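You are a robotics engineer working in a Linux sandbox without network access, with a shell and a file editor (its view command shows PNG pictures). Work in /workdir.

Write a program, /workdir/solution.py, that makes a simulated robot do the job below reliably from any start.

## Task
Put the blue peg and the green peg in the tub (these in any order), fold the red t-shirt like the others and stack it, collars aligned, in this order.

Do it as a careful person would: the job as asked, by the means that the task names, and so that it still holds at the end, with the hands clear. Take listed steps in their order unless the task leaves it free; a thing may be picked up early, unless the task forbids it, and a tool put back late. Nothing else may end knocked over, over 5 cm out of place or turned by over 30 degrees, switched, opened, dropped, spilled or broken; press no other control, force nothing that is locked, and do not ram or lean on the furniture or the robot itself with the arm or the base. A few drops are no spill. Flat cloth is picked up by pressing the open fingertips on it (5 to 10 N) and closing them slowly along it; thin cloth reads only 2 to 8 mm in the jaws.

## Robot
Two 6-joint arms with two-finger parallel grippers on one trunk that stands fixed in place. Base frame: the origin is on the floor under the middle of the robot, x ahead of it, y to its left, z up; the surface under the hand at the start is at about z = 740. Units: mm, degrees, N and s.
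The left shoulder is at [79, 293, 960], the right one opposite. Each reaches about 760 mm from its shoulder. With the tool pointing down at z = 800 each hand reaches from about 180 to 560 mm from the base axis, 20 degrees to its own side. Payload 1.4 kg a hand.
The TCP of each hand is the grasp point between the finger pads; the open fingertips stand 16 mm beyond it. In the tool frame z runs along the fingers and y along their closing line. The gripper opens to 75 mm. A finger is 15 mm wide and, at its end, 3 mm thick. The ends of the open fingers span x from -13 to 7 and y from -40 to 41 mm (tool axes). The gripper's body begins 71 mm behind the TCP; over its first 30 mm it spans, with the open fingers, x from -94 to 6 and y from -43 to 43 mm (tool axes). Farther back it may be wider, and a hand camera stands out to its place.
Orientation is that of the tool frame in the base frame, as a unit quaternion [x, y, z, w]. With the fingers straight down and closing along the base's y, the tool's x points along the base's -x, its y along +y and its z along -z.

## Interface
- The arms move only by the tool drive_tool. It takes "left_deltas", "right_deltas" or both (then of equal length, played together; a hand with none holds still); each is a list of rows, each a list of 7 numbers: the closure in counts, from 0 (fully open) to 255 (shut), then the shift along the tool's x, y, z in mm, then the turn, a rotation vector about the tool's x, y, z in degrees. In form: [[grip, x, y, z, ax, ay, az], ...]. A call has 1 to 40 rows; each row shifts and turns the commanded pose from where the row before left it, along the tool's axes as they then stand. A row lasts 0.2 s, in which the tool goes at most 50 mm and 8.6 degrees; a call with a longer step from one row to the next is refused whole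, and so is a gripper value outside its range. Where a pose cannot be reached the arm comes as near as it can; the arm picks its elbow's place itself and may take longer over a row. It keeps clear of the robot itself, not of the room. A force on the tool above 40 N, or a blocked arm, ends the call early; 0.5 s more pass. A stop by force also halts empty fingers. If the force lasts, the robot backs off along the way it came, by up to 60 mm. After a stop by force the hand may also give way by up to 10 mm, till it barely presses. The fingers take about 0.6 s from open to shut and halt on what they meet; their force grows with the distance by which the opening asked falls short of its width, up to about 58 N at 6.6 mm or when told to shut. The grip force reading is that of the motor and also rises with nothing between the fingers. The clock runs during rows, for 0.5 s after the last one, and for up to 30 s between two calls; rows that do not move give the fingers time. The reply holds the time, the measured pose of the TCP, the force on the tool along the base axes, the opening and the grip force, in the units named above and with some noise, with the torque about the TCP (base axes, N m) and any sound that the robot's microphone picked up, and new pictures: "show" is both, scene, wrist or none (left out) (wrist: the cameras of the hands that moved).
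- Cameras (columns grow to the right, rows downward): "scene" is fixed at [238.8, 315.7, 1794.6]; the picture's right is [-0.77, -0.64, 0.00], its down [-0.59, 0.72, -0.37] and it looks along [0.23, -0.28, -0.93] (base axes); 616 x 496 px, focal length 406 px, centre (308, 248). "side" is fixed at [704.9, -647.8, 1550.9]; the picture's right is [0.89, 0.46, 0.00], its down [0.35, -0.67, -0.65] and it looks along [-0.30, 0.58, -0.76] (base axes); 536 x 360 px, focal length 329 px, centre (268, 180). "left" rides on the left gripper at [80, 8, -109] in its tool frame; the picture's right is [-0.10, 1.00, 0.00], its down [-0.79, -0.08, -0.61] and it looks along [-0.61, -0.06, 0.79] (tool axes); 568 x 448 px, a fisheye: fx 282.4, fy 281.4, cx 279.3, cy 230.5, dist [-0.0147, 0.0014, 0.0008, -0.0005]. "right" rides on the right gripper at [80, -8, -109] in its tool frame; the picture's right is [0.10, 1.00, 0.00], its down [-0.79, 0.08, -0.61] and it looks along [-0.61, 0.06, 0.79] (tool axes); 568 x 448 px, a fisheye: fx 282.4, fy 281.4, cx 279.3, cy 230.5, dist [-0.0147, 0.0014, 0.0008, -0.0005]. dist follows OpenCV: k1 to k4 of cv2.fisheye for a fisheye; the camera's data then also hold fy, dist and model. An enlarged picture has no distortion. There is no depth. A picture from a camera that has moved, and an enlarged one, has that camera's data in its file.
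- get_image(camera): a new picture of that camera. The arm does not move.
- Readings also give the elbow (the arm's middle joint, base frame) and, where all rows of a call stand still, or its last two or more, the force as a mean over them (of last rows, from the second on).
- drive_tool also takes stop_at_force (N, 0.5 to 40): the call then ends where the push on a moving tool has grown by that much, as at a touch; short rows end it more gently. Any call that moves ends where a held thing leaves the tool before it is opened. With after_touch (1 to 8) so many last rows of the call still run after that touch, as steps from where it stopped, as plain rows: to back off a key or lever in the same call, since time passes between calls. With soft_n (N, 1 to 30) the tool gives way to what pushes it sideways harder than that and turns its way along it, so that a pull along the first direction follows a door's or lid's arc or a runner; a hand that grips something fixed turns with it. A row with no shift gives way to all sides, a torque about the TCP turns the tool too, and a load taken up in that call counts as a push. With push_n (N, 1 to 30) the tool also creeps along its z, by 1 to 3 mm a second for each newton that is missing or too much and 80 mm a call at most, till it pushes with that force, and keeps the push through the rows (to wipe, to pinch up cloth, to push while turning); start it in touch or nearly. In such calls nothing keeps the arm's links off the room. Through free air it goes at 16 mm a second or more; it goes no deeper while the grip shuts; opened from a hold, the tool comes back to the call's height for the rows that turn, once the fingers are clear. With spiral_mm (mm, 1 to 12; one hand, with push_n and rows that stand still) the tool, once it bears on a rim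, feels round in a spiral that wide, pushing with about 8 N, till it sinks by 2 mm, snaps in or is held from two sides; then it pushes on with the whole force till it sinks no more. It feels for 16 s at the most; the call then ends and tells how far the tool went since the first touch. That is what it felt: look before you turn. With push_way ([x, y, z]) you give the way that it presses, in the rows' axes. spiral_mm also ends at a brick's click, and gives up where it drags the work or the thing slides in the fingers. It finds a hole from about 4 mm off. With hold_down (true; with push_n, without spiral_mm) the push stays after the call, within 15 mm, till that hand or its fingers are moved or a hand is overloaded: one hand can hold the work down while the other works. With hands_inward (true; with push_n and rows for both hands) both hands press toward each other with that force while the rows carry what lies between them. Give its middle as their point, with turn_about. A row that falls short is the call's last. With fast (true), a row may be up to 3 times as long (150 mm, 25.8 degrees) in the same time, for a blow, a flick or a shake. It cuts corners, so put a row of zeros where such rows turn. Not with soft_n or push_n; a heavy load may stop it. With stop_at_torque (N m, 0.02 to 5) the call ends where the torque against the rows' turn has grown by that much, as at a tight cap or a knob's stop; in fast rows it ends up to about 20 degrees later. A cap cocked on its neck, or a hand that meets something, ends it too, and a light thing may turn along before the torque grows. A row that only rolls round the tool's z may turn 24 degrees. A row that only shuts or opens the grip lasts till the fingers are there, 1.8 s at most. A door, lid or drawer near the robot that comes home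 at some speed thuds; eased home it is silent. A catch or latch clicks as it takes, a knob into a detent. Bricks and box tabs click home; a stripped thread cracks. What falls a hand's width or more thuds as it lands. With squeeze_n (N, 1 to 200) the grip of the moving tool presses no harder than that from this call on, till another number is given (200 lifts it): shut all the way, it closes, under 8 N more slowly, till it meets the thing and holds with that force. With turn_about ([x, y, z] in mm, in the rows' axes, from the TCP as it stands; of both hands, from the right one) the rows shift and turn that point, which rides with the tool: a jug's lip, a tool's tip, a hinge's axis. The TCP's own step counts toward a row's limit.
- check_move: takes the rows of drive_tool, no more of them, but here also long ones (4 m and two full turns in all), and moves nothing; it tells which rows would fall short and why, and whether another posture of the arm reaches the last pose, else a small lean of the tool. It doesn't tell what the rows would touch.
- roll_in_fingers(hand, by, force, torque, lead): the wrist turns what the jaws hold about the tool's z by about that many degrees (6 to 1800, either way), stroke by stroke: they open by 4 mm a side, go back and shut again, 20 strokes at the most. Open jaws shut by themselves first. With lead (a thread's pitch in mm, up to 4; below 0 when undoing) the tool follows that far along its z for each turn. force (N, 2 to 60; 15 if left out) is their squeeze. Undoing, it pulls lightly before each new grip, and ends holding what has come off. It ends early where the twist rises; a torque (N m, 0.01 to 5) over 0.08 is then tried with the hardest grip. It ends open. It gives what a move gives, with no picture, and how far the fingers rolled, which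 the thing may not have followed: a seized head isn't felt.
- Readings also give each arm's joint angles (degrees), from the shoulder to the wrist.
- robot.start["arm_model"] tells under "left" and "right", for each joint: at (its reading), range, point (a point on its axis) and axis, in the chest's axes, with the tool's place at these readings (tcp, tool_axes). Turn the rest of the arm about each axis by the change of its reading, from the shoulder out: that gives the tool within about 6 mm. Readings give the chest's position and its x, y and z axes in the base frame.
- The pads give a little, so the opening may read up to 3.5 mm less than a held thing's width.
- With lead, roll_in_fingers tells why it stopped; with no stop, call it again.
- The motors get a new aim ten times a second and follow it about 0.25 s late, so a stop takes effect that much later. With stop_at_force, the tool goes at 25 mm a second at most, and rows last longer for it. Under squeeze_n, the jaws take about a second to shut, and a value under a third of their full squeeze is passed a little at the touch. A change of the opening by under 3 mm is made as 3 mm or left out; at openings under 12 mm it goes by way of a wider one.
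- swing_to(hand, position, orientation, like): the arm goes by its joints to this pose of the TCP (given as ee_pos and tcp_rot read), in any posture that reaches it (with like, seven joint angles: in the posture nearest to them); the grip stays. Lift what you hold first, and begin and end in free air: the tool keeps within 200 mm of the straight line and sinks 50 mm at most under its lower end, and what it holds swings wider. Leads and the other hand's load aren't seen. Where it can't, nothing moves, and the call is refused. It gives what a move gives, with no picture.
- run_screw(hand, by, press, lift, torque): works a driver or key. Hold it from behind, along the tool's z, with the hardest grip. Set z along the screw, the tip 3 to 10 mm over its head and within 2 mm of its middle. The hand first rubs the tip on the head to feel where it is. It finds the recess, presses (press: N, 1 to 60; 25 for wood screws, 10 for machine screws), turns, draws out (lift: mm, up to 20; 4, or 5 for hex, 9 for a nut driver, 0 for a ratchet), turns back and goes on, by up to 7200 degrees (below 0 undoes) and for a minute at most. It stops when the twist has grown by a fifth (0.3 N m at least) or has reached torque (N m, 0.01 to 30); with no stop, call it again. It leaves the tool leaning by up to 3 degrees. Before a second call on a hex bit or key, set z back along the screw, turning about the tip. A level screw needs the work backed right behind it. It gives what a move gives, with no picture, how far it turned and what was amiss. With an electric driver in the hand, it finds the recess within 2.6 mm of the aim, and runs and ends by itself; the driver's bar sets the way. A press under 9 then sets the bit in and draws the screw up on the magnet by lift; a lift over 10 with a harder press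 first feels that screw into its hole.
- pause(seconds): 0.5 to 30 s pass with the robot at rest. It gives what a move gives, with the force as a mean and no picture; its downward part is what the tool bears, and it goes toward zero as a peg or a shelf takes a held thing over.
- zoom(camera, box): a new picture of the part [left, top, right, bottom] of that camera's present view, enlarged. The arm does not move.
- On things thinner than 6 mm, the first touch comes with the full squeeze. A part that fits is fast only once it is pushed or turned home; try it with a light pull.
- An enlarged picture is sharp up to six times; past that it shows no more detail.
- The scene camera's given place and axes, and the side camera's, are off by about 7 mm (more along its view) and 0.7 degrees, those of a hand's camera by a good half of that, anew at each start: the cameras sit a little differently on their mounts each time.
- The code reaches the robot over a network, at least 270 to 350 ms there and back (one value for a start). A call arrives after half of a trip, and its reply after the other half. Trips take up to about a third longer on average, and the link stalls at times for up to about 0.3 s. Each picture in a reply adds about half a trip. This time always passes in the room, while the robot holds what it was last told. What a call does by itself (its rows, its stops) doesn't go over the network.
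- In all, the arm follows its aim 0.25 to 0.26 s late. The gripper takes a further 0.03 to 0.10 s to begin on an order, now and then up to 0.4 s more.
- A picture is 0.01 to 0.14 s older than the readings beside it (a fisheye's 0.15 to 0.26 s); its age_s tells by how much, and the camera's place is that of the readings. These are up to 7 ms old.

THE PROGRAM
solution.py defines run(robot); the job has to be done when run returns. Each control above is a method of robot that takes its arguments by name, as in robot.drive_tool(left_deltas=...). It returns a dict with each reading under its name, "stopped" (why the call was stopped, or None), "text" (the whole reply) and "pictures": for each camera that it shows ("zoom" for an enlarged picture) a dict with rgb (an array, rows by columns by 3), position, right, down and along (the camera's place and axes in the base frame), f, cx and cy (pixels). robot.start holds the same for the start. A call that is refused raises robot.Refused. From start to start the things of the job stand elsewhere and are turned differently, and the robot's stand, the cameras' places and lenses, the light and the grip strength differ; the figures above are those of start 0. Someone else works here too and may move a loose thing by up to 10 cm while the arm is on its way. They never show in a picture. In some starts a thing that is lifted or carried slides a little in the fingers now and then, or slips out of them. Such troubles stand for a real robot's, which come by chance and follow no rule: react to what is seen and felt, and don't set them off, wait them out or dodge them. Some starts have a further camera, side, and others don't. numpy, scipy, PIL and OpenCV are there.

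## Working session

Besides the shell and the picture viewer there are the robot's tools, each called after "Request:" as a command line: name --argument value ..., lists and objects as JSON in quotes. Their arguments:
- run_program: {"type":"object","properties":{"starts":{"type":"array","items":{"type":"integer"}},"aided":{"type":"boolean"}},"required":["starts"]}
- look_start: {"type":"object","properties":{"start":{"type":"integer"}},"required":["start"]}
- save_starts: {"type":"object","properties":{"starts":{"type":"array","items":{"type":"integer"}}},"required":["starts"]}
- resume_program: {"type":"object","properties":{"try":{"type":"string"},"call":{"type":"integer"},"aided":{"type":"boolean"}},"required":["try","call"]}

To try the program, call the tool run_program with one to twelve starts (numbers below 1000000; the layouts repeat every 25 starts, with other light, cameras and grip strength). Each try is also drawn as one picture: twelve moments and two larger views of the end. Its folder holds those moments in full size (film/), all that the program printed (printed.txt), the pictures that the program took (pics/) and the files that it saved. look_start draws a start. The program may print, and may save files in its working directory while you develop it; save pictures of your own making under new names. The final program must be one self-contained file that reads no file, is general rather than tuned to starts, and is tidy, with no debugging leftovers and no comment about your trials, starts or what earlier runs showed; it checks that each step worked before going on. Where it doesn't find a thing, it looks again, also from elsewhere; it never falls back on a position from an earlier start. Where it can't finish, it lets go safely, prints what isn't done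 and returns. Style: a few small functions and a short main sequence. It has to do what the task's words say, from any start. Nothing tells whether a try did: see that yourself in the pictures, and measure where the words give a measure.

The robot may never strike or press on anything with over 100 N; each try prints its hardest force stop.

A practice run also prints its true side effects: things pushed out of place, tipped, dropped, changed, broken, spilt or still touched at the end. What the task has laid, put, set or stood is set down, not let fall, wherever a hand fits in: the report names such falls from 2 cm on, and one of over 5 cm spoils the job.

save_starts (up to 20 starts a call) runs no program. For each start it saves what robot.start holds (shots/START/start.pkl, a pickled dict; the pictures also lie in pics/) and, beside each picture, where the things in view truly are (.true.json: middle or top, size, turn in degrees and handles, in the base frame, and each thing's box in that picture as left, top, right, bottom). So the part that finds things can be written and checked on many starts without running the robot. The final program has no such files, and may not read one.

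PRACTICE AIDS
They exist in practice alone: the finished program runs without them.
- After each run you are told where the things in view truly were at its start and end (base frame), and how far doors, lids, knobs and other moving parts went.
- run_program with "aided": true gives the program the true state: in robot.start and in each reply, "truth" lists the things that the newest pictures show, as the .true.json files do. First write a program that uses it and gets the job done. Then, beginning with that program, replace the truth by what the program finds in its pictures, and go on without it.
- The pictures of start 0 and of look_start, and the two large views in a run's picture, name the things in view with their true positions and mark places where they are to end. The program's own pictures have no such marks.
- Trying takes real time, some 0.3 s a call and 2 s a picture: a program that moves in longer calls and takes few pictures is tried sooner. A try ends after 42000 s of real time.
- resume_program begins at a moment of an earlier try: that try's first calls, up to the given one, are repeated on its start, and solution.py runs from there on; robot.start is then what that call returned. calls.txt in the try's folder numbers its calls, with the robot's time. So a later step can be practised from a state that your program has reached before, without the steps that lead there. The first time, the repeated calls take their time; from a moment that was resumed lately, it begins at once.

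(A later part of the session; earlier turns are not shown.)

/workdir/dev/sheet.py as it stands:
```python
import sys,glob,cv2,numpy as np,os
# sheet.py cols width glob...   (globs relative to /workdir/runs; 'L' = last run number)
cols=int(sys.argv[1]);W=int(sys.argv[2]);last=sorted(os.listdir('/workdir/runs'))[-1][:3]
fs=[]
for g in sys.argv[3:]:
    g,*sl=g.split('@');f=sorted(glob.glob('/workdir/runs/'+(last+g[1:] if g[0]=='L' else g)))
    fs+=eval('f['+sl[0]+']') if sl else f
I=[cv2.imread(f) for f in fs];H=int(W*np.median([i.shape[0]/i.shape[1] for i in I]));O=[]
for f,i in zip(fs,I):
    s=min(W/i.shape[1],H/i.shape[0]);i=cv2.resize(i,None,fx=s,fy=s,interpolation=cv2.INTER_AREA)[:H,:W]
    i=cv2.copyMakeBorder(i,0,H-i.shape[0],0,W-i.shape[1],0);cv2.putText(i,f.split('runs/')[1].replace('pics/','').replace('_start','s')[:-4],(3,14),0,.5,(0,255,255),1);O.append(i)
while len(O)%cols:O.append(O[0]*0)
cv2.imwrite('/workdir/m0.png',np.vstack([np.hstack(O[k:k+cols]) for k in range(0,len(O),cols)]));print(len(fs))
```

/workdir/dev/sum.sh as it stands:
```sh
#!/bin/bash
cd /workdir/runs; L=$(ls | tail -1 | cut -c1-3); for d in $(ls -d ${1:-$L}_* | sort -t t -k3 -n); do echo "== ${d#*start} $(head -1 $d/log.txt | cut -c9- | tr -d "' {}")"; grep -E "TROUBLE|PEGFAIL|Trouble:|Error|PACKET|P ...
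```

Request:
run_program --starts '[175,176,177,178,179,180,181,182,183,184,185,187]' --aided true

```text
start 175: the program ran to its end; ended at 457 s after 204 calls; force stops 0; side effects: none; picture: runs/025_start175/film.png
truly, at the start (base frame, mm): blue peg middle [430.0, 394.0, 747.0], turned -41.0 degrees; peg tub top [601.0, -387.0, 744.0], turned -83.0 degrees; green peg middle [560.0, 404.0, 747.0], turned -52.0 degrees; red t-shirt middle [444.0, 15.0, 742.0], its own corners (two of the hem, then the upper outer ends) [[677.0, 179.0, 742.0], [674.0, -154.0, 742.0], [326.0, -236.0, 743.0], [332.0, 269.0, 743.0]], the middle of its top edge [241.0, 17.0, 742.0], 100% lying open; folded yellow t-shirt middle [339.0, -402.0, 771.0], turned -86.0 degrees; black key stem middle [370.0, 795.0, 764.0], turned -90.0 degrees; folded blue t-shirt middle [352.0, -407.0, 750.0], turned -89.0 degrees; brass contact rail middle [435.0, 777.0, 755.0], turned -90.0 degrees; black key stem middle [370.0, 830.0, 764.0], turned -90.0 degrees
truly, at the end (base frame, mm): blue peg middle [619.0, -383.0, 751.0], turned 85.0 degrees; peg tub top [601.0, -387.0, 744.0], turned -83.0 degrees; green peg middle [617.0, -382.0, 766.0], turned 83.0 degrees; red t-shirt middle [325.0, -403.0, 797.0], its own corners (two of the hem, then the upper outer ends) [[402.0, -361.0, 797.0], [407.0, -411.0, 791.0], [356.0, -340.0, 797.0], [365.0, -318.0, 783.0]], the middle of its top edge [355.0, -401.0, 820.0], 22% lying open; white test lead middle [312.0, -664.0, 743.0]; folded yellow t-shirt middle [334.0, -391.0, 771.0], turned -89.0 degrees; red test lead middle [312.0, -766.0, 743.0]; folded blue t-shirt middle [345.0, -399.0, 750.0], turned -91.0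 degrees; white test plug middle [430.0, -640.0, 746.0], turned -90.0 degrees; white test plug middle [430.0, -688.0, 746.0], turned -90.0 degrees; red test plug middle [430.0, -742.0, 746.0], turned -90.0 degrees; red test plug middle [430.0, -790.0, 746.0], turned -90.0 degrees
trouble: the cloth would not be pinched

start 176: the program ran to its end; ended at 423 s after 186 calls; force stops 0; side effects: none; picture: runs/025_start176/film.png
truly, at the start (base frame, mm): blue peg middle [649.0, 306.0, 747.0], turned 142.0 degrees; peg tub top [574.0, -357.0, 744.0], turned -56.0 degrees; green peg middle [241.0, 252.0, 747.0], turned -48.0 degrees; red t-shirt middle [401.0, -35.0, 742.0], its own corners (two of the hem, then the upper outer ends) [[621.0, 146.0, 742.0], [643.0, -186.0, 742.0], [303.0, -295.0, 743.0], [269.0, 209.0, 743.0]], the middle of its top edge [199.0, -49.0, 742.0], 100% lying open; black key stem middle [320.0, 745.0, 764.0], turned -90.0 degrees; brass contact rail middle [385.0, 727.0, 755.0], turned -90.0 degrees; black key stem middle [320.0, 780.0, 764.0], turned -90.0 degrees; black key stem middle [320.0, 815.0, 764.0], turned -90.0 degrees; black key stem middle [320.0, 850.0, 764.0], turned -90.0 degrees; folded yellow t-shirt middle [276.0, -421.0, 771.0], turned -91.0 degrees; folded blue t-shirt middle [287.0, -430.0, 750.0], turned -93.0 degrees; tub middle [574.0, -357.0, 765.0], turned -56.0 degrees
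truly, at the end (base frame, mm): blue peg middle [572.0, -350.0, 751.0], turned -70.0 degrees; peg tub top [574.0, -357.0, 744.0], turned -56.0 degrees; green peg middle [592.0, -333.0, 753.0], turned 116.0 degrees; red t-shirt middle [264.0, -418.0, 794.0], its own corners (two of the hem, then the upper outer ends) [[343.0, -380.0, 792.0], [327.0, -441.0, 790.0], [323.0, -475.0, 792.0], [296.0, -443.0, 801.0]], the middle of its top edge [382.0, -422.0, 783.0], 29% lying open; white test lead middle [262.0, -714.0, 743.0]; folded yellow t-shirt middle [276.0, -421.0, 771.0], turned -91.0 degrees; black key stem middle [320.0, 745.0, 764.0], turned -90.0 degrees; folded blue t-shirt middle [287.0, -430.0, 750.0], turned -93.0 degrees; black key stem middle [320.0, 780.0, 764.0], turned -90.0 degrees; red test lead middle [262.0, -816.0, 743.0]; white test plug middle [380.0, -690.0, 746.0], turned -90.0 degrees; brass contact rail middle [385.0, 727.0, 755.0], turned -90.0 degrees; white test plug middle [380.0, -738.0, 746.0], turned -90.0 degrees; red test plug middle [380.0, -792.0, 746.0], turned -90.0 degrees; red test plug middle [380.0, -840.0, 746.0], turned -90.0 degrees

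start 177: the program ran to its end; ended at 418 s after 186 calls; force stops 0; side effects: none; picture: runs/025_start177/film.png
truly, at the start (base frame, mm): blue peg middle [598.0, 302.0, 747.0], turned 85.0 degrees; peg tub top [533.0, -441.0, 744.0], turned -75.0 degrees; green peg middle [237.0, 354.0, 747.0], turned -130.0 degrees; red t-shirt middle [393.0, -10.0, 742.0], its own corners (two of the hem, then the upper outer ends) [[602.0, 184.0, 742.0], [643.0, -146.0, 742.0], [310.0, -274.0, 743.0], [248.0, 226.0, 743.0]], the middle of its top edge [192.0, -35.0, 742.0], 100% lying open; black key stem middle [320.0, 795.0, 764.0], turned -90.0 degrees; brass contact rail middle [385.0, 777.0, 755.0], turned -90.0 degrees; black key stem middle [320.0, 830.0, 764.0], turned -90.0 degrees; black key stem middle [320.0, 865.0, 764.0], turned -90.0 degrees; folded yellow t-shirt middle [298.0, -392.0, 771.0], turned -87.0 degrees; black key stem middle [320.0, 900.0, 764.0], turned -90.0 degrees; folded blue t-shirt middle [310.0, -398.0, 750.0], turned -89.0 degrees
truly, at the end (base frame, mm): blue peg middle [524.0, -436.0, 751.0], turned -78.0 degrees; peg tub top [533.0, -441.0, 744.0], turned -75.0 degrees; green peg middle [560.0, -442.0, 753.0], turned 96.0 degrees; red t-shirt middle [283.0, -392.0, 793.0], its own corners (two of the hem, then the upper outer ends) [[356.0, -366.0, 791.0], [352.0, -483.0, 789.0], [344.0, -374.0, 789.0], [262.0, -358.0, 792.0]], the middle of its top edge [406.0, -382.0, 783.0], 32% lying open; white test lead middle [262.0, -664.0, 743.0]; red test lead middle [262.0, -766.0, 743.0]; folded yellow t-shirt middle [298.0, -393.0, 771.0], turned -87.0 degrees; folded blue t-shirt middle [310.0, -398.0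, 750.0], turned -89.0 degrees; white test plug middle [380.0, -640.0, 746.0], turned -90.0 degrees; white test plug middle [380.0, -688.0, 746.0], turned -90.0 degrees; red test plug middle [380.0, -742.0, 746.0], turned -90.0 degrees; brass contact rail middle [385.0, 777.0, 755.0], turned -90.0 degrees; red test plug middle [380.0, -790.0, 746.0], turned -90.0 degrees; brown test plug middle [381.0, -844.0, 746.0], turned -90.0 degrees

start 178: the program ran to its end; ended at 403 s after 176 calls; force stops 0; side effects: none; picture: runs/025_start178/film.png
truly, at the start (base frame, mm): blue peg middle [470.0, 269.0, 747.0], turned -137.0 degrees; peg tub top [647.0, -342.0, 744.0], turned -73.0 degrees; green peg middle [444.0, 348.0, 747.0], turned 159.0 degrees; red t-shirt middle [440.0, -22.0, 742.0], its own corners (two of the hem, then the upper outer ends) [[661.0, 158.0, 742.0], [681.0, -174.0, 742.0], [341.0, -281.0, 743.0], [309.0, 222.0, 743.0]], the middle of its top edge [238.0, -35.0, 742.0], 100% lying open; black key stem middle [370.0, 795.0, 764.0], turned -90.0 degrees; brass contact rail middle [435.0, 777.0, 755.0], turned -90.0 degrees; black key stem middle [370.0, 830.0, 764.0], turned -90.0 degrees; black key stem middle [370.0, 865.0, 764.0], turned -90.0 degrees; folded yellow t-shirt middle [355.0, -392.0, 771.0], turned -70.0 degrees; folded blue t-shirt middle [368.0, -393.0, 750.0], turned -73.0 degrees; black key stem middle [370.0, 900.0, 764.0], turned -90.0 degrees
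truly, at the end (base frame, mm): blue peg middle [664.0, -335.0, 751.0], turned 105.0 degrees; peg tub top [647.0, -342.0, 744.0], turned -73.0 degrees; green peg middle [657.0, -332.0, 766.0], turned -102.0 degrees; red t-shirt middle [346.0, -393.0, 793.0], its own corners (two of the hem, then the upper outer ends) [[412.0, -334.0, 789.0], [434.0, -408.0, 790.0], [420.0, -415.0, 792.0], [366.0, -317.0, 791.0]], the middle of its top edge [454.0, -362.0, 783.0], 29% lying open; white test lead middle [312.0, -664.0, 743.0]; red test lead middle [312.0, -766.0, 743.0]; folded yellow t-shirt middle [355.0, -391.0, 771.0], turned -70.0 degrees; black key stem middle [370.0, 795.0, 764.0], turned -90.0 degrees; folded blue t-shirt middle [368.0, -392.0, 750.0], turned -73.0 degrees; white test plug middle [430.0, -640.0, 746.0], turned -90.0 degrees; black key stem middle [370.0, 830.0, 764.0], turned -90.0 degrees; white test plug middle [430.0, -688.0, 746.0], turned -90.0 degrees; black key stem middle [370.0, 865.0, 764.0], turned -90.0 degrees; red test plug middle [430.0, -742.0, 746.0], turned -90.0 degrees; brass contact rail middle [435.0, 777.0, 755.0], turned -90.0 degrees; red test plug middle [430.0, -790.0, 746.0], turned -90.0 degrees

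start 179: the program ran to its end; ended at 496 s after 222 calls; force stops 0; side effects: none; picture: runs/025_start179/film.png
truly, at the start (base frame, mm): blue peg middle [359.0, 389.0, 747.0], turned 166.0 degrees; peg tub top [543.0, -225.0, 744.0], turned -98.0 degrees; green peg middle [628.0, 434.0, 747.0], turned 84.0 degrees; red t-shirt middle [408.0, 96.0, 742.0], its own corners (two of the hem, then the upper outer ends) [[624.0, 283.0, 742.0], [653.0, -49.0, 742.0], [316.0, -165.0, 743.0], [271.0, 338.0, 743.0]], the middle of its top edge [206.0, 78.0, 742.0], 100% lying open; folded yellow t-shirt middle [289.0, -352.0, 771.0], turned -80.0 degrees; tub middle [543.0, -225.0, 765.0], turned -98.0 degrees; folded blue t-shirt middle [302.0, -351.0, 750.0], turned -83.0 degrees
truly, at the end (base frame, mm): blue peg middle [546.0, -232.0, 751.0], turned 84.0 degrees; peg tub top [543.0, -225.0, 744.0], turned -98.0 degrees; green peg middle [719.0, 441.0, 747.0], turned 57.0 degrees; red t-shirt middle [279.0, -359.0, 794.0], its own corners (two of the hem, then the upper outer ends) [[342.0, -344.0, 790.0], [342.0, -366.0, 790.0], [309.0, -311.0, 802.0], [325.0, -282.0, 788.0]], the middle of its top edge [403.0, -348.0, 783.0], 29% lying open; white test lead middle [262.0, -564.0, 743.0]; red test lead middle [262.0, -666.0, 743.0]; white test plug middle [380.0, -588.0, 746.0], turned -90.0 degrees; white test plug middle [380.0, -540.0, 746.0], turned -90.0 degrees; red test plug middle [380.0, -642.0, 746.0], turned -90.0 degrees; folded yellow t-shirt middle [285.0, -355.0, 771.0], turned -80.0 degrees; red test plug middle [380.0, -690.0, 746.0], turned -90.0 degrees; folded blue t-shirt middle [300.0, -353.0, 750.0], turned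 -83.0 degrees; brown test plug middle [381.0, -744.0, 746.0], turned -90.0 degrees; brass contact rail middle [385.0, 877.0, 755.0], turned -90.0 degrees
trouble: the peg is not in the jaws
trouble: the peg is not in the jaws
trouble: the peg is not in the jaws
trouble: the green peg is not where it was seen
trouble: the green peg is not where it was seen
trouble: the green peg is not where it was seen
trouble: the green peg is not where it was seen

start 180: the program ran to its end; ended at 447 s after 196 calls; force stops 0; side effects: none; picture: runs/025_start180/film.png
truly, at the start (base frame, mm): blue peg middle [537.0, 463.0, 747.0], turned 66.0 degrees; peg tub top [570.0, -248.0, 744.0], turned -79.0 degrees; green peg middle [317.0, 401.0, 747.0], turned 105.0 degrees; red t-shirt middle [399.0, 103.0, 742.0], its own corners (two of the hem, then the upper outer ends) [[618.0, 285.0, 742.0], [641.0, -47.0, 742.0], [302.0, -157.0, 743.0], [267.0, 346.0, 743.0]], the middle of its top edge [197.0, 88.0, 742.0], 100% lying open; folded yellow t-shirt middle [272.0, -333.0, 771.0], turned -92.0 degrees; folded blue t-shirt middle [282.0, -344.0, 750.0], turned -95.0 degrees; tub middle [570.0, -248.0, 765.0], turned -79.0 degrees
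truly, at the end (base frame, mm): blue peg middle [572.0, -240.0, 751.0], turned -93.0 degrees; peg tub top [570.0, -248.0, 744.0], turned -79.0 degrees; green peg middle [577.0, -248.0, 766.0], turned -94.0 degrees; red t-shirt middle [263.0, -337.0, 795.0], its own corners (two of the hem, then the upper outer ends) [[347.0, -335.0, 796.0], [318.0, -331.0, 789.0], [288.0, -439.0, 761.0], [297.0, -266.0, 782.0]], the middle of its top edge [378.0, -346.0, 783.0], 27% lying open; white test lead middle [262.0, -564.0, 743.0]; red test lead middle [262.0, -666.0, 743.0]; white test plug middle [380.0, -588.0, 746.0], turned -90.0 degrees; white test plug middle [380.0, -540.0, 746.0], turned -90.0 degrees; red test plug middle [380.0, -642.0, 746.0], turned -90.0 degrees; folded yellow t-shirt middle [272.0, -333.0, 771.0], turned -92.0 degrees; red test plug middle [380.0, -690.0, 746.0], turned -90.0 degrees; folded blue t-shirt middle [282.0, -344.0, 750.0], turned -95.0 degrees; brown test plug middle [381.0, -744.0, 746.0], turned -90.0 degrees

start 181: the program ran to its end; ended at 441 s after 195 calls; force stops 0; side effects: none; picture: runs/025_start181/film.png
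truly, at the start (base frame, mm): blue peg middle [425.0, 323.0, 747.0], turned -173.0 degrees; peg tub top [632.0, -323.0, 744.0], turned -61.0 degrees; green peg middle [512.0, 251.0, 747.0], turned 17.0 degrees; red t-shirt middle [476.0, 21.0, 742.0], its own corners (two of the hem, then the upper outer ends) [[703.0, 193.0, 742.0], [711.0, -140.0, 742.0], [367.0, -234.0, 743.0], [355.0, 270.0, 743.0]], the middle of its top edge [273.0, 16.0, 742.0], 100% lying open; folded yellow t-shirt middle [347.0, -464.0, 771.0], turned -110.0 degrees; folded blue t-shirt middle [353.0, -472.0, 750.0], turned -113.0 degrees; tub middle [632.0, -323.0, 765.0], turned -61.0 degrees
truly, at the end (base frame, mm): blue peg middle [647.0, -312.0, 751.0], turned 112.0 degrees; peg tub top [632.0, -323.0, 744.0], turned -61.0 degrees; green peg middle [648.0, -319.0, 766.0], turned -73.0 degrees; red t-shirt middle [327.0, -447.0, 796.0], its own corners (two of the hem, then the upper outer ends) [[394.0, -443.0, 791.0], [364.0, -477.0, 789.0], [384.0, -416.0, 804.0], [372.0, -371.0, 795.0]], the middle of its top edge [431.0, -457.0, 783.0], 26% lying open; white test lead middle [312.0, -664.0, 743.0]; folded yellow t-shirt middle [346.0, -462.0, 771.0], turned -111.0 degrees; folded blue t-shirt middle [352.0, -470.0, 750.0], turned -113.0 degrees; red test lead middle [312.0, -766.0, 743.0]; white test plug middle [430.0, -640.0, 746.0], turned -90.0 degrees; white test plug middle [430.0, -688.0, 746.0], turned -90.0 degrees; red test plug middle [430.0, -742.0, 746.0], turned -90.0 degrees; red test plug middle [430.0, -790.0, 746.0], turned -90.0 degrees
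trouble: the peg is not in the jaws

start 182: the program ran to its end; ended at 428 s after 185 calls; force stops 0; side effects: none; picture: runs/025_start182/film.png
truly, at the start (base frame, mm): blue peg middle [377.0, 379.0, 747.0], turned -91.0 degrees; peg tub top [577.0, -380.0, 744.0], turned -115.0 degrees; green peg middle [468.0, 396.0, 747.0], turned 31.0 degrees; red t-shirt middle [400.0, 54.0, 742.0], its own corners (two of the hem, then the upper outer ends) [[624.0, 231.0, 742.0], [639.0, -102.0, 742.0], [297.0, -204.0, 743.0], [274.0, 301.0, 743.0]], the middle of its top edge [197.0, 45.0, 742.0], 100% lying open; folded yellow t-shirt middle [319.0, -392.0, 771.0], turned -90.0 degrees; folded blue t-shirt middle [330.0, -400.0, 750.0], turned -92.0 degrees; black key stem middle [320.0, 845.0, 764.0], turned -90.0 degrees; brass contact rail middle [385.0, 827.0, 755.0], turned -90.0 degrees; black key stem middle [320.0, 880.0, 764.0], turned -90.0 degrees
truly, at the end (base frame, mm): blue peg middle [591.0, -386.0, 751.0], turned -99.0 degrees; peg tub top [577.0, -380.0, 744.0], turned -115.0 degrees; green peg middle [588.0, -389.0, 766.0], turned 88.0 degrees; red t-shirt middle [314.0, -391.0, 795.0], its own corners (two of the hem, then the upper outer ends) [[395.0, -359.0, 794.0], [390.0, -457.0, 785.0], [371.0, -377.0, 786.0], [325.0, -359.0, 793.0]], the middle of its top edge [427.0, -378.0, 783.0], 29% lying open; white test lead middle [262.0, -614.0, 743.0]; red test lead middle [262.0, -716.0, 743.0]; folded yellow t-shirt middle [320.0, -392.0, 771.0], turned -90.0 degrees; white test plug middle [380.0, -590.0, 746.0], turned -90.0 degrees; white test plug middle [380.0, -638.0, 746.0], turned -90.0 degrees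; folded blue t-shirt middle [330.0, -400.0, 750.0], turned -92.0 degrees; red test plug middle [380.0, -692.0, 746.0], turned -90.0 degrees; red test plug middle [380.0, -740.0, 746.0], turned -90.0 degrees; brown test plug middle [381.0, -794.0, 746.0], turned -90.0 degrees

start 183: the program ran to its end; ended at 402 s after 176 calls; force stops 0; side effects: none; picture: runs/025_start183/film.png
truly, at the start (base frame, mm): blue peg middle [493.0, 428.0, 747.0], turned 6.0 degrees; peg tub top [552.0, -446.0, 744.0], turned -110.0 degrees; green peg middle [461.0, 305.0, 747.0], turned -68.0 degrees; red t-shirt middle [426.0, -4.0, 742.0], its own corners (two of the hem, then the upper outer ends) [[647.0, 176.0, 742.0], [667.0, -156.0, 742.0], [327.0, -263.0, 743.0], [296.0, 240.0, 743.0]], the middle of its top edge [223.0, -17.0, 742.0], 100% lying open; black key stem middle [320.0, 795.0, 764.0], turned -90.0 degrees; brass contact rail middle [385.0, 777.0, 755.0], turned -90.0 degrees; folded yellow t-shirt middle [291.0, -449.0, 771.0], turned -78.0 degrees; folded blue t-shirt middle [305.0, -448.0, 750.0], turned -80.0 degrees; black key stem middle [320.0, 830.0, 764.0], turned -90.0 degrees
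truly, at the end (base frame, mm): blue peg middle [552.0, -456.0, 751.0], turned -89.0 degrees; peg tub top [552.0, -446.0, 744.0], turned -110.0 degrees; green peg middle [557.0, -451.0, 766.0], turned -99.0 degrees; red t-shirt middle [287.0, -451.0, 794.0], its own corners (two of the hem, then the upper outer ends) [[345.0, -428.0, 788.0], [348.0, -447.0, 790.0], [319.0, -426.0, 787.0], [311.0, -368.0, 791.0]], the middle of its top edge [407.0, -429.0, 780.0], 30% lying open; white test lead middle [262.0, -664.0, 743.0]; folded yellow t-shirt middle [291.0, -449.0, 771.0], turned -78.0 degrees; folded blue t-shirt middle [305.0, -448.0, 750.0], turned -80.0 degrees; red test lead middle [262.0, -766.0, 743.0]; white test plug middle [380.0, -640.0, 746.0], turned -90.0 degrees; white test plug middle [380.0, -688.0, 746.0], turned -90.0 degrees; red test plug middle [380.0, -742.0, 746.0], turned -90.0 degrees; red test plug middle [380.0, -790.0, 746.0], turned -90.0 degrees

start 184: the program ran to its end; ended at 420 s after 185 calls; force stops 0; side effects: none; picture: runs/025_start184/film.png
truly, at the start (base frame, mm): blue peg middle [570.0, 273.0, 747.0], turned -163.0 degrees; peg tub top [615.0, -415.0, 744.0], turned -60.0 degrees; green peg middle [419.0, 371.0, 747.0], turned 84.0 degrees; red t-shirt middle [446.0, 11.0, 742.0], its own corners (two of the hem, then the upper outer ends) [[680.0, 174.0, 742.0], [675.0, -159.0, 742.0], [327.0, -239.0, 743.0], [335.0, 265.0, 743.0]], the middle of its top edge [243.0, 14.0, 742.0], 100% lying open; black key stem middle [370.0, 795.0, 764.0], turned -90.0 degrees; brass contact rail middle [435.0, 777.0, 755.0], turned -90.0 degrees; folded yellow t-shirt middle [311.0, -453.0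, 771.0], turned -92.0 degrees; black key stem middle [370.0, 830.0, 764.0], turned -90.0 degrees; folded blue t-shirt middle [322.0, -463.0, 750.0], turned -94.0 degrees
truly, at the end (base frame, mm): blue peg middle [645.0, -404.0, 753.0], turned 121.0 degrees; peg tub top [615.0, -415.0, 744.0], turned -60.0 degrees; green peg middle [606.0, -414.0, 751.0], turned -58.0 degrees; red t-shirt middle [281.0, -443.0, 794.0], its own corners (two of the hem, then the upper outer ends) [[371.0, -429.0, 793.0], [353.0, -476.0, 793.0], [319.0, -419.0, 810.0], [335.0, -362.0, 790.0]], the middle of its top edge [383.0, -480.0, 783.0], 28% lying open; white test lead middle [312.0, -664.0, 743.0]; folded yellow t-shirt middle [311.0, -451.0, 771.0], turned -92.0 degrees; folded blue t-shirt middle [321.0, -462.0, 750.0], turned -94.0 degrees; red test lead middle [312.0, -766.0, 743.0]; white test plug middle [430.0, -640.0, 746.0], turned -90.0 degrees; white test plug middle [430.0, -688.0, 746.0], turned -90.0 degrees; brass contact rail middle [435.0, 777.0, 755.0], turned -90.0 degrees; red test plug middle [430.0, -742.0, 746.0], turned -90.0 degrees

start 185: the program ran to its end; ended at 422 s after 185 calls; force stops 0; side effects: none; picture: runs/025_start185/film.png
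truly, at the start (base frame, mm): blue peg middle [411.0, 264.0, 747.0], turned 144.0 degrees; peg tub top [611.0, -296.0, 744.0], turned -98.0 degrees; green peg middle [559.0, 330.0, 747.0], turned 132.0 degrees; red t-shirt middle [453.0, 11.0, 742.0], its own corners (two of the hem, then the upper outer ends) [[663.0, 204.0, 742.0], [702.0, -127.0, 742.0], [368.0, -253.0, 743.0], [309.0, 249.0, 743.0]], the middle of its top edge [252.0, -12.0, 742.0], 100% lying open; black key stem middle [370.0, 795.0, 764.0], turned -90.0 degrees; brass contact rail middle [435.0, 777.0, 755.0], turned -90.0 degrees; black key stem middle [370.0, 830.0, 764.0], turned -90.0 degrees; black key stem middle [370.0, 865.0, 764.0], turned -90.0 degrees; folded yellow t-shirt middle [342.0, -431.0, 771.0], turned -84.0 degrees; black key stem middle [370.0, 900.0, 764.0], turned -90.0 degrees; folded blue t-shirt middle [356.0, -434.0, 750.0], turned -86.0 degrees; tub middle [611.0, -296.0, 765.0], turned -98.0 degrees
truly, at the end (base frame, mm): blue peg middle [621.0, -298.0, 751.0], turned 84.0 degrees; peg tub top [611.0, -296.0, 744.0], turned -98.0 degrees; green peg middle [615.0, -301.0, 766.0], turned 103.0 degrees; red t-shirt middle [333.0, -430.0, 793.0], its own corners (two of the hem, then the upper outer ends) [[408.0, -403.0, 795.0], [411.0, -439.0, 789.0], [399.0, -409.0, 794.0], [364.0, -356.0, 791.0]], the middle of its top edge [443.0, -416.0, 783.0], 29% lying open; white test lead middle [312.0, -664.0, 743.0]; folded yellow t-shirt middle [340.0, -427.0, 771.0], turned -85.0 degrees; red test lead middle [312.0, -766.0, 743.0]; folded blue t-shirt middle [353.0, -431.0, 750.0], turned -87.0 degrees; white test plug middle [430.0, -640.0, 746.0], turned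 -90.0 degrees; white test plug middle [430.0, -688.0, 746.0], turned -90.0 degrees; red test plug middle [430.0, -742.0, 746.0], turned -90.0 degrees; red test plug middle [430.0, -790.0, 746.0], turned -90.0 degrees

start 187: the program ran to its end; ended at 460 s after 194 calls; force stops 0; side effects: none; picture: runs/025_start187/film.png
truly, at the start (base frame, mm): blue peg middle [476.0, 258.0, 747.0], turned -121.0 degrees; peg tub top [635.0, -388.0, 744.0], turned -109.0 degrees; green peg middle [372.0, 262.0, 747.0], turned 29.0 degrees; red t-shirt middle [386.0, -73.0, 742.0], its own corners (two of the hem, then the upper outer ends) [[616.0, 95.0, 742.0], [619.0, -237.0, 742.0], [273.0, -326.0, 743.0], [269.0, 178.0, 743.0]], the middle of its top edge [183.0, -75.0, 742.0], 100% lying open; folded yellow t-shirt middle [290.0, -488.0, 771.0], turned -67.0 degrees; folded blue t-shirt middle [302.0, -491.0, 750.0], turned -70.0 degrees; tub middle [635.0, -388.0, 765.0], turned -109.0 degrees
truly, at the end (base frame, mm): blue peg middle [656.0, -405.0, 751.0], turned -109.0 degrees; peg tub top [635.0, -388.0, 744.0], turned -109.0 degrees; green peg middle [637.0, -395.0, 753.0], turned 74.0 degrees; red t-shirt middle [280.0, -495.0, 793.0], its own corners (two of the hem, then the upper outer ends) [[329.0, -407.0, 785.0], [378.0, -505.0, 789.0], [351.0, -577.0, 783.0], [300.0, -405.0, 793.0]], the middle of its top edge [387.0, -462.0, 783.0], 30% lying open; folded yellow t-shirt middle [291.0, -499.0, 771.0], turned -66.0 degrees; white test lead middle [262.0, -714.0, 743.0]; folded blue t-shirt middle [302.0, -492.0, 750.0], turned -70.0 degrees; red test lead middle [262.0, -816.0, 743.0]; white test plug middle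 [380.0, -690.0, 746.0], turned -90.0 degrees; white test plug middle [380.0, -738.0, 746.0], turned -90.0 degrees; red test plug middle [380.0, -792.0, 746.0], turned -90.0 degrees; red test plug middle [380.0, -840.0, 746.0], turned -90.0 degrees
```

```bash
cd /workdir/dev; ./sum.sh 025 'TRUTH (packet|final)|\] depth|\] shoulders|REFUSED' | grep -v "PLAN first" | cut -c1-140 | awk '/TRUTH final/{if(!f){f=1;next}else f=0}1'; python3 sheet.py 6 320 '025_*/packet.png' '025_*/final.png'
```

```text
== 175 
 shoulders [ 25.1  79.   25.8 -62. ]
 depth 32 14
 MISSED
 MISSED
 MISSED
 TROUBLE the cloth would not be pinched
 shoulders [ 40.   79.   51.9 -58.9]
 depth 39 14
 TRUTH packet top 67.0 mid (0 0 17) neck (11 5 35) hem (82 29 13) (79 0 8) slv (29 62 18) (53 84 2) 
 PACKET [405.5  -3. ] 6.0 [202.1 188.7] fill 0.85 sides 79 -93
 PLAN 75 0 0 0
 PLAN over [105.  20.] [15, 52, 50]
 RESULT [6.1 1.7] [-16.9  -0.2] 6.0
 TRUTH final top 66.0 mid (-9 -11 15) neck (20 -10 38) hem (68 28 15) (72 -21 9) slv (22 50 15) (32 72 1) 
 [230.1   5.6] -0.5 [73 99 89 79 69 64 64 63] [47 72 78 82 82 79 69 66]
== 176 cwipe:20
 shoulders [ 15.8  71.1  20.1 -77.6]
 depth 38 14
 TRUTH packet top 33.0 mid (0 0 12) neck (119 8 2) hem (76 36 11) (68 -16 8) slv (68 -49 10) (14 -34 26) 
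 PACKET [410.5 -16.7] 5.4 [235.6 199.1] fill 0.9 sides 98 -98
 PLAN 80 0 0 -20
 PLAN over [100.  65.] [36, 52, 26]
 RESULT [-21.8   3.1] [ 0.7 10.5] 0.8
 TRUTH final top 36.0 mid (-12 2 12) neck (106 0 1) hem (66 42 10) (51 -19 8) slv (47 -53 10) (20 -21 19) 
 [221.3 -43.1] 1.9 [ 83  88  89  93  95  95 100 101] [90 91 87 85 85 85 80 77]
== 177 
 shoulders [ 18.3  71.4  15.1 -70. ]
 depth 39 14
 TRUTH packet top 40.0 mid (0 0 12) neck (115 32 2) hem (68 35 9) (91 -26 9) slv (37 48 16) (-35 31 9) 
 PACKET [397.    1.7] 18.9 [238.  211.4] fill 0.88 sides 104 -105
 PLAN 75 0 0 -10
 PLAN over [105.  -0.] [15, 52, 38]
 RESULT [ -5.3 -14.2] [ 2.8 12.8] 0.2
 TRUTH final top 36.0 mid (-14 1 11) neck (108 5 1) hem (59 23 9) (49 -92 7) slv (46 16 7) (-34 36 10) 
 [223.5 -44.4] 10.6 [82 88 87 84 85 85 84 86] [ 82  85  91  94  96 100 101 100]
== 178 flip:-20
 shoulders [ 15.1  70.   18.2 -77.2]
 depth 39 14
 TRUTH packet top 46.0 mid (0 0 14) neck (108 4 5) hem (79 26 9) (75 -16 8) slv (65 -33 9) (38 67 9) 
 PACKET [416.7 -25.5] 3.5 [228.7 192. ] fill 0.87 sides 95 -93
 PLAN 75 0 0 -10
 PLAN over [105.   0.] [2, 36, 35]
 RESULT [0.9 4.1] [ 0.1 15.5] -2.9
 TRUTH final top 34.0 mid (-9 1 11) neck (102 -6 1) hem (73 34 7) (68 -42 8) slv (52 -44 10) (35 65 9) 
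 [233.6 -33.5] 3.0 [81 87 85 86 85 81 82 80] [91 90 88 88 90 90 91 92]
== 179 
 TROUBLE the peg is not in the jaws
 TROUBLE the peg is not in the jaws
 TROUBLE the peg is not in the jaws
 TROUBLE the green peg is not where it was seen
 TROUBLE the green peg is not where it was seen
 TROUBLE the green peg is not where it was seen
 TROUBLE the green peg is not where it was seen
 PEGFAIL the green peg is not in the tub
 shoulders [ 22.4  78.5  16.1 -73.1]
 depth 37 6
 TRUTH packet top 36.0 mid (0 0 14) neck (120 8 2) hem (61 9 16) (60 -2 12) slv (30 51 21) (52 77 13) 
 PACKET [392.8  90.3] 4.9 [241.6 192.5] fill 0.88 sides 91 -91
 PLAN 75 0 0 -30
 PLAN over [105.   5.] [30, 52, 29]
 RESULT [ -7.9 -10.7] [-5.7  3.9] -3.6
 TRUTH final top 32.0 mid (-6 -2 12) neck (117 -13 1) hem (58 0 8) (54 -20 8) slv (31 39 20) (52 64 6) 
 [205.2  81.4] 4.5 [93 89 84 81 81 82 80 79] [86 90 92 95 92 87 78 76]
== 180 flip:-20
 shoulders [ 21.6  77.3  17.7 -74.5]
 depth 36 8
 REFUSED
 TRUTH packet top 40.0 mid (0 0 15) neck (112 6 2) hem (74 9 11) (52 20 8) slv (48 -106 3) (24 94 1) 
 PACKET [388.7 102.7] 5.7 [230.7 214.1] fill 0.79 sides 91 -84
 PLAN 75 0 8 -15
 PLAN over [100.   0.] [39, 52, 41]
 RESULT [-10.6   4.1] [7.4 7.1] -1.7
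 TRUTH final top 34.0 mid (-8 -4 13) neck (106 -9 1) hem (75 0 14) (45 3 7) slv (19 -105 -21) (22 67 0) 
 [206.9  82.8] 4.0 [92 88 83 84 84 85 83 83] [87 89 88 84 79 72 61 57]
== 181 
 TROUBLE the peg is not in the jaws
 shoulders [ 26.7  78.4  20.8 -72.9]
 depth 32 14
 TRUTH packet top 36.0 mid (0 0 13) neck (118 0 2) hem (63 0 9) (56 -15 8) slv (39 50 23) (49 77 10) 
 PACKET [420.6  20.1] 2.0 [240.7 187.1] fill 0.89 sides 92 -93
 PLAN 75 0 8 30
 PLAN over [ 80. 105.] [52, 52, 41]
 RESULT [-8.5  3.4] [-12.9  14.2] 7.4
 TRUTH final top 42.0 mid (-23 7 14) neck (77 35 1) hem (38 34 9) (22 -7 7) slv (18 56 22) (-8 94 13) 
 [224.2  12.6] 0.9 [92 91 83 81 84 86 87 87] [86 88 88 87 84 78 73 68]
== 182 cwipe:20
 shoulders [ 18.7  71.6  15.7 -73.6]
 depth 39 14
 TRUTH packet top 55.0 mid (0 0 16) neck (75 6 29) hem (77 23 16) (82 -21 13) slv (35 30 13) (10 34 15) 
 PACKET [382.6  31.1] 7.6 [203.2 192.8] fill 0.9 sides 94 -94
 PLAN 75 0 0 0
 PLAN over [105.   5.] [11, 52, 41]
 RESULT [ 2.8 -7.7] [0.3 8.7] -1.7
 TRUTH final top 33.0 mid (-6 0 13) neck (107 14 1) hem (75 33 12) (70 -65 3) slv (51 15 4) (5 33 11) 
 [220.5  32.1] 4.8 [80 88 85 82 83 83 82 82] [85 91 94 96 96 97 93 92]
== 183 
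 shoulders [ 21.8  78.4  17.4 -72.7]
 depth 36 14
 TRUTH packet top 58.0 mid (0 0 16) neck (34 -2 35) hem (64 7 18) (57 -1 13) slv (21 19 20) (50 82 12) 
 PACKET [391.4 -11.4] -1.1 [206.1 190.8] fill 0.88 sides 90 -94
 PLAN 75 0 24 -25
 PLAN over [91. 25.] [15, 39, 35]
 RESULT [13.4  0.4] [11.6  6.2] -2.1
 TRUTH final top 34.0 mid (-4 -1 12) neck (117 -4 -2) hem (57 9 6) (56 -9 8) slv (32 16 5) (36 75 9) 
 [217.5 -14.4] 3.5 [93 89 82 81 81 81 79 78] [84 90 92 93 92 88 80 76]
== 184 line:66,flip:-25
 shoulders [ 30.   79.   21.4 -70. ]
 depth 40 14
 TRUTH packet top 60.0 mid (0 0 16) neck (22 -3 32) hem (81 6 16) (76 -5 15) slv (25 43 22) (52 86 9) 
 PACKET [375.5  -5.3] -0.5 [196.  189.9] fill 0.9 sides 87 -93
 PLAN 75 0 0 5
 PLAN over [105.  55.] [11, 42, 41]
 RESULT [-30.8  -3. ] [-14.  15.] -10.1
 TRUTH final top 35.0 mid (-30 6 12) neck (72 -26 1) hem (59 24 11) (42 -23 11) slv (6 32 28) (20 89 8) 
<run_path>.Trouble: the red t-shirt does not lie square on the pile
 [219.5   4.5] 1.0 [91 94 85 79 80 84 84 84] [78 83 87 89 85 83 78 76]
== 185 line:66,cwipe:25
 shoulders [ 23.4  78.   17.6 -71.2]
 depth 45 14
 TRUTH packet top 40.0 mid (0 0 14) neck (109 7 2) hem (72 -1 14) (62 9 8) slv (32 36 23) (35 70 10) 
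 PACKET [405.1  11.3] 6.7 [222.9 193.4] fill 0.91 sides 96 -95
 PLAN 75 0 0 0
 PLAN over [105.  25.] [2, 36, 38]
 RESULT [  7.3 -10. ] [4.3 6.2] 1.0
 TRUTH final top 29.0 mid (-7 -2 11) neck (103 1 1) hem (69 17 13) (69 -18 7) slv (60 12 12) (30 68 9) 
 [229.9 -16.5] 6.0 [92 91 85 85 87 85 81 79] [84 90 91 91 87 81 69 64]
== 187 
 shoulders [ 29.4  79.   23.1 -70. ]
 depth 32 14
 TRUTH packet top 36.0 mid (0 0 14) neck (109 -5 2) hem (77 24 8) (84 -30 13) slv (29 -96 19) (46 61 12) 
 PACKET [398.6 -68.9] -2.5 [224.  201.7] fill 0.9 sides 99 -94
 PLAN 75 0 80 -40
 PLAN over [59.  5.] [15, 39, 38]
 RESULT [ 6.8 -4.4] [ 3.3 17. ] -1.3
 TRUTH final top 31.0 mid (-8 8 11) neck (102 -5 1) hem (72 68 3) (77 -40 7) slv (23 -95 1) (46 82 11) 
 [216.3 -81.6] 2.4 [93 97 91 87 82 77 78 80] [83 86 90 89 92 92 92 91]
24
```

View /workdir/m0.png

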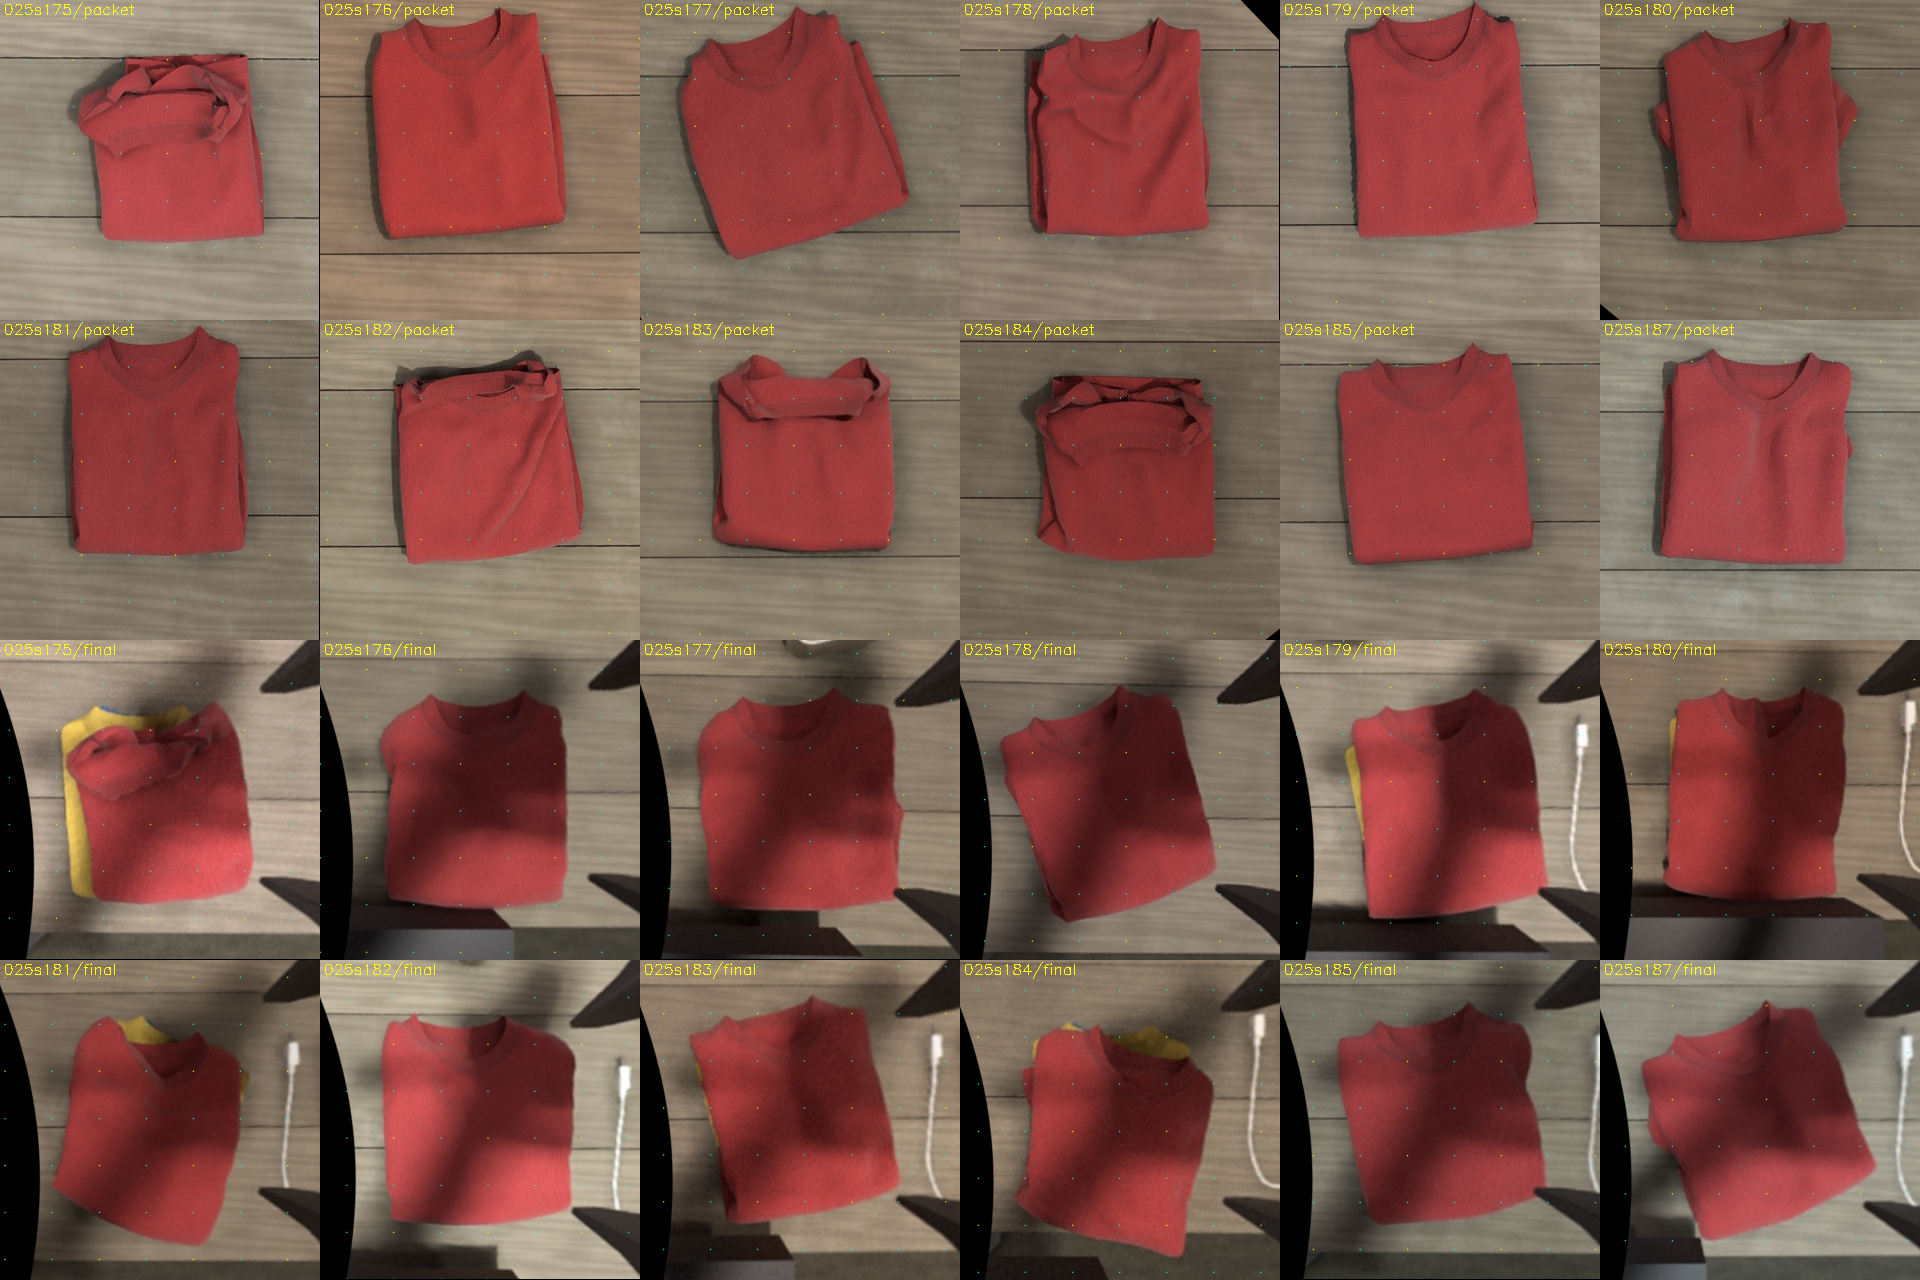

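```bash
cd /workdir/runs; grep -E "peg|touch_down l|TROUBLE" 025_start179/log.txt | sed -n '/peg green/,$p' | head -34 | cut -c9-150; grep -E "LOOK|SHIRT|\] hem " 025_start175/log.txt | cut -c9-150; cd ../dev; python3 sheet.py 5 380 '025_start175/o0[1-7].png' '025_start179/pics/*left.png@9:15'; ls ../runs/025_start179/pics/*left.png | sed 's/.*pics.//' | tr '\n' ' '
```

```text
peg green [625.5 440.8] 85 was [616.8 438.8] 85
 128.9 touch_down l goal [625.5 440.8 751. ] off [-7.2 -0.6 -5.3] rot [-1.3  0.3 -0.2] F [-8.5 -3.7  7.3] w 51.0 
 131.9 take_peg l goal [629.1 441.1 741.1] off [2.3 2.8 3.4] rot [ 0.5 -0.3 -0.4] F [-10.3  -3.3   2. ] w 18.5 
 134.0 take_peg l goal [625.5 440.8 820. ] off [-1.1  0.7 -1. ] rot [-0.4  0.1 -0.5] F [ 2.9  0.9 -2.7] w 0.0 
TROUBLE the peg is not in the jaws
 147.6 take_peg l goal [628.3 450.5 813.6] off [-1.7 -0.1 -1.7] rot [ 0.  -0.1 -0.1] F [-7.2 -2.1  0.9] w 50.7 
peg green [682.1 463.9] 84 was [669.4 461.4] 86
 150.3 touch_down l goal [682.1 463.9 756.7] off [-7.5  2.5 -5.1] rot [-1.4  0.1  0. ] F [-1.2  1.2  8. ] w 50.4 
 153.2 take_peg l goal [685.8 462.6 744.2] off [4.5 4.9 8. ] rot [ 1.  -0.6 -0.1] F [-5.1 -1.1  2.1] w 20.5 
 154.8 take_peg l goal [682.1 463.9 820. ] off [ 0.6 -0.3 -1.6] rot [-0.1 -0.  -0.4] F [-1.   1.  -3.4] w 0.0 
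TROUBLE the peg is not in the jaws
 168.0 take_peg l goal [643.2 444.4 808.8] off [ 0.9  1.9 -0.1] rot [ 0.1 -0.1  0. ] F [-6.4 -2.1  0.5] w 50.2 
peg green [706.3 456.8] -111 was [691.7 456.4] 72
 170.9 touch_down l goal [706.3 456.8 758.1] off [-6.1  3.2 -5.5] rot [-1.3  0.1  0. ] F [-8.9 -2.2  7.6] w 49.9 
 173.6 take_peg l goal [709.4 455.2 745.3] off [3.1 2.8 7.2] rot [ 0.7 -0.4  0. ] F [-5.2 -1.2  2.4] w 23.1 
 175.3 take_peg l goal [706.3 456.8 820. ] off [ 1.1 -0.5 -3.8] rot [ 0.2 -0.  -0.2] F [-0.2  0.1 -2.7] w 0.0 
TROUBLE the peg is not in the jaws
 188.5 take_peg l goal [652.9 434.  803.2] off [ 0.2 -0.  -1.6] rot [-0.2 -0.  -0.1] F [-6.7 -1.3  1.8] w 48.9 
TROUBLE the green peg is not where it was seen
 202.9 take_peg l goal [652.5 433.8 803.2] off [-1.6 -0.5 -1.3] rot [-0.   0.2  0.1] F [-6.4 -2.1  0.9] w 50.2 
TROUBLE the green peg is not where it was seen
 217.8 take_peg l goal [652.5 433.7 803.2] off [ 0.3  0.1 -1.5] rot [-0.1 -0.   0.1] F [-6.6 -2.9  1.4] w 50.4 
TROUBLE the green peg is not where it was seen
 232.4 take_peg l goal [652.7 433.9 803.2] off [-2.2 -1.2 -2.5] rot [-0.1  0.1  0.2] F [-6.1 -2.   0.9] w 48.9 
TROUBLE the green peg is not where it was seen
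PEGFAIL the green peg is not in the tub
 258.2 touch_down l goal [566.9 227.9 745.5] off [-4.7 -0.9 -4.7] rot [-0.3  0.6  0.1] F [-5.8 -0.1  6.1] w 50.7 
 275.3 touch_down l goal [598.1 -35.1 746.9] off [-0.7  3.7 -3.4] rot [-0.7  0.1  0. ] F [ 0.2 -0.8  7.3] w 60.8 
 318.6 touch_down l goal [580.  255.9 743.2] off [-0.8  1.8 -3. ] rot [-0.2  0.2 -0.5] F [1.1 0.5 8.8] w 61.6 
 338.6 touch_down l goal [355.4 307.6 742. ] off [-0.1  1.1 -1.3] rot [ 0.2 -0.2 -0. ] F [0.6 0.3 6.8] w 61.9 
 367.4 touch_down l goal [236.9 159.9 744.8] off [-2.2  2.1  0.1] rot [0.1 0.2 0.1] F [0.3 2.  9.6] w 42.4 
 412.8 touch_down l goal [357.6 193.6 765.6] off [ 2.8  1.7 -0.2] rot [-0.3 -0.4  0.8] F [-4.   0.8  8. ] w 50.7 
SHIRT [218.   13.8] -0.8 450 166 [111.1 260.4] [199.9 205.3]
hem right [ 0.4 -0.  -0.9] [ 0.6  0.1 -0.8]
LOOK [224.4  11.6] -2.8 [134 254 231 166 166 166 166 165] [103 180 231 176  97  77  70  67]
LOOK [225.    9.4] -2.4 [132 254 231 167 166 166 165 164] [92 85 77 79 80 76 69 68]
hem left [ 0.4 -0.  -0.9] [ 0.6 -0.1 -0.8]
LOOK [231.5  11.7] -1.7 [ 89 179 240 199 111  81  66  66] [81 81 80 83 81 76 64 62]
LOOK [230.2   3.7] -0.1 [ 90 102  87  77  65  63  63  63] [70 74 76 81 82 78 68 66]
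LOOK [230.1   5.6] -0.5 [73 99 89 79 69 64 64 63] [47 72 78 82 82 79 69 66]
hem seen [183.5 -11.7] 8 (-88, 44)
12
000_left.png 006_left.png 007_left.png 008_left.png 010_left.png 011_left.png 013_left.png 031_left.png 066_left.png 079_left.png 091_left.png 103_left.png 112_left.png 121_left.png 130_left.png 154_left.png 175_left.png 185_left.png 198_left.png 
```

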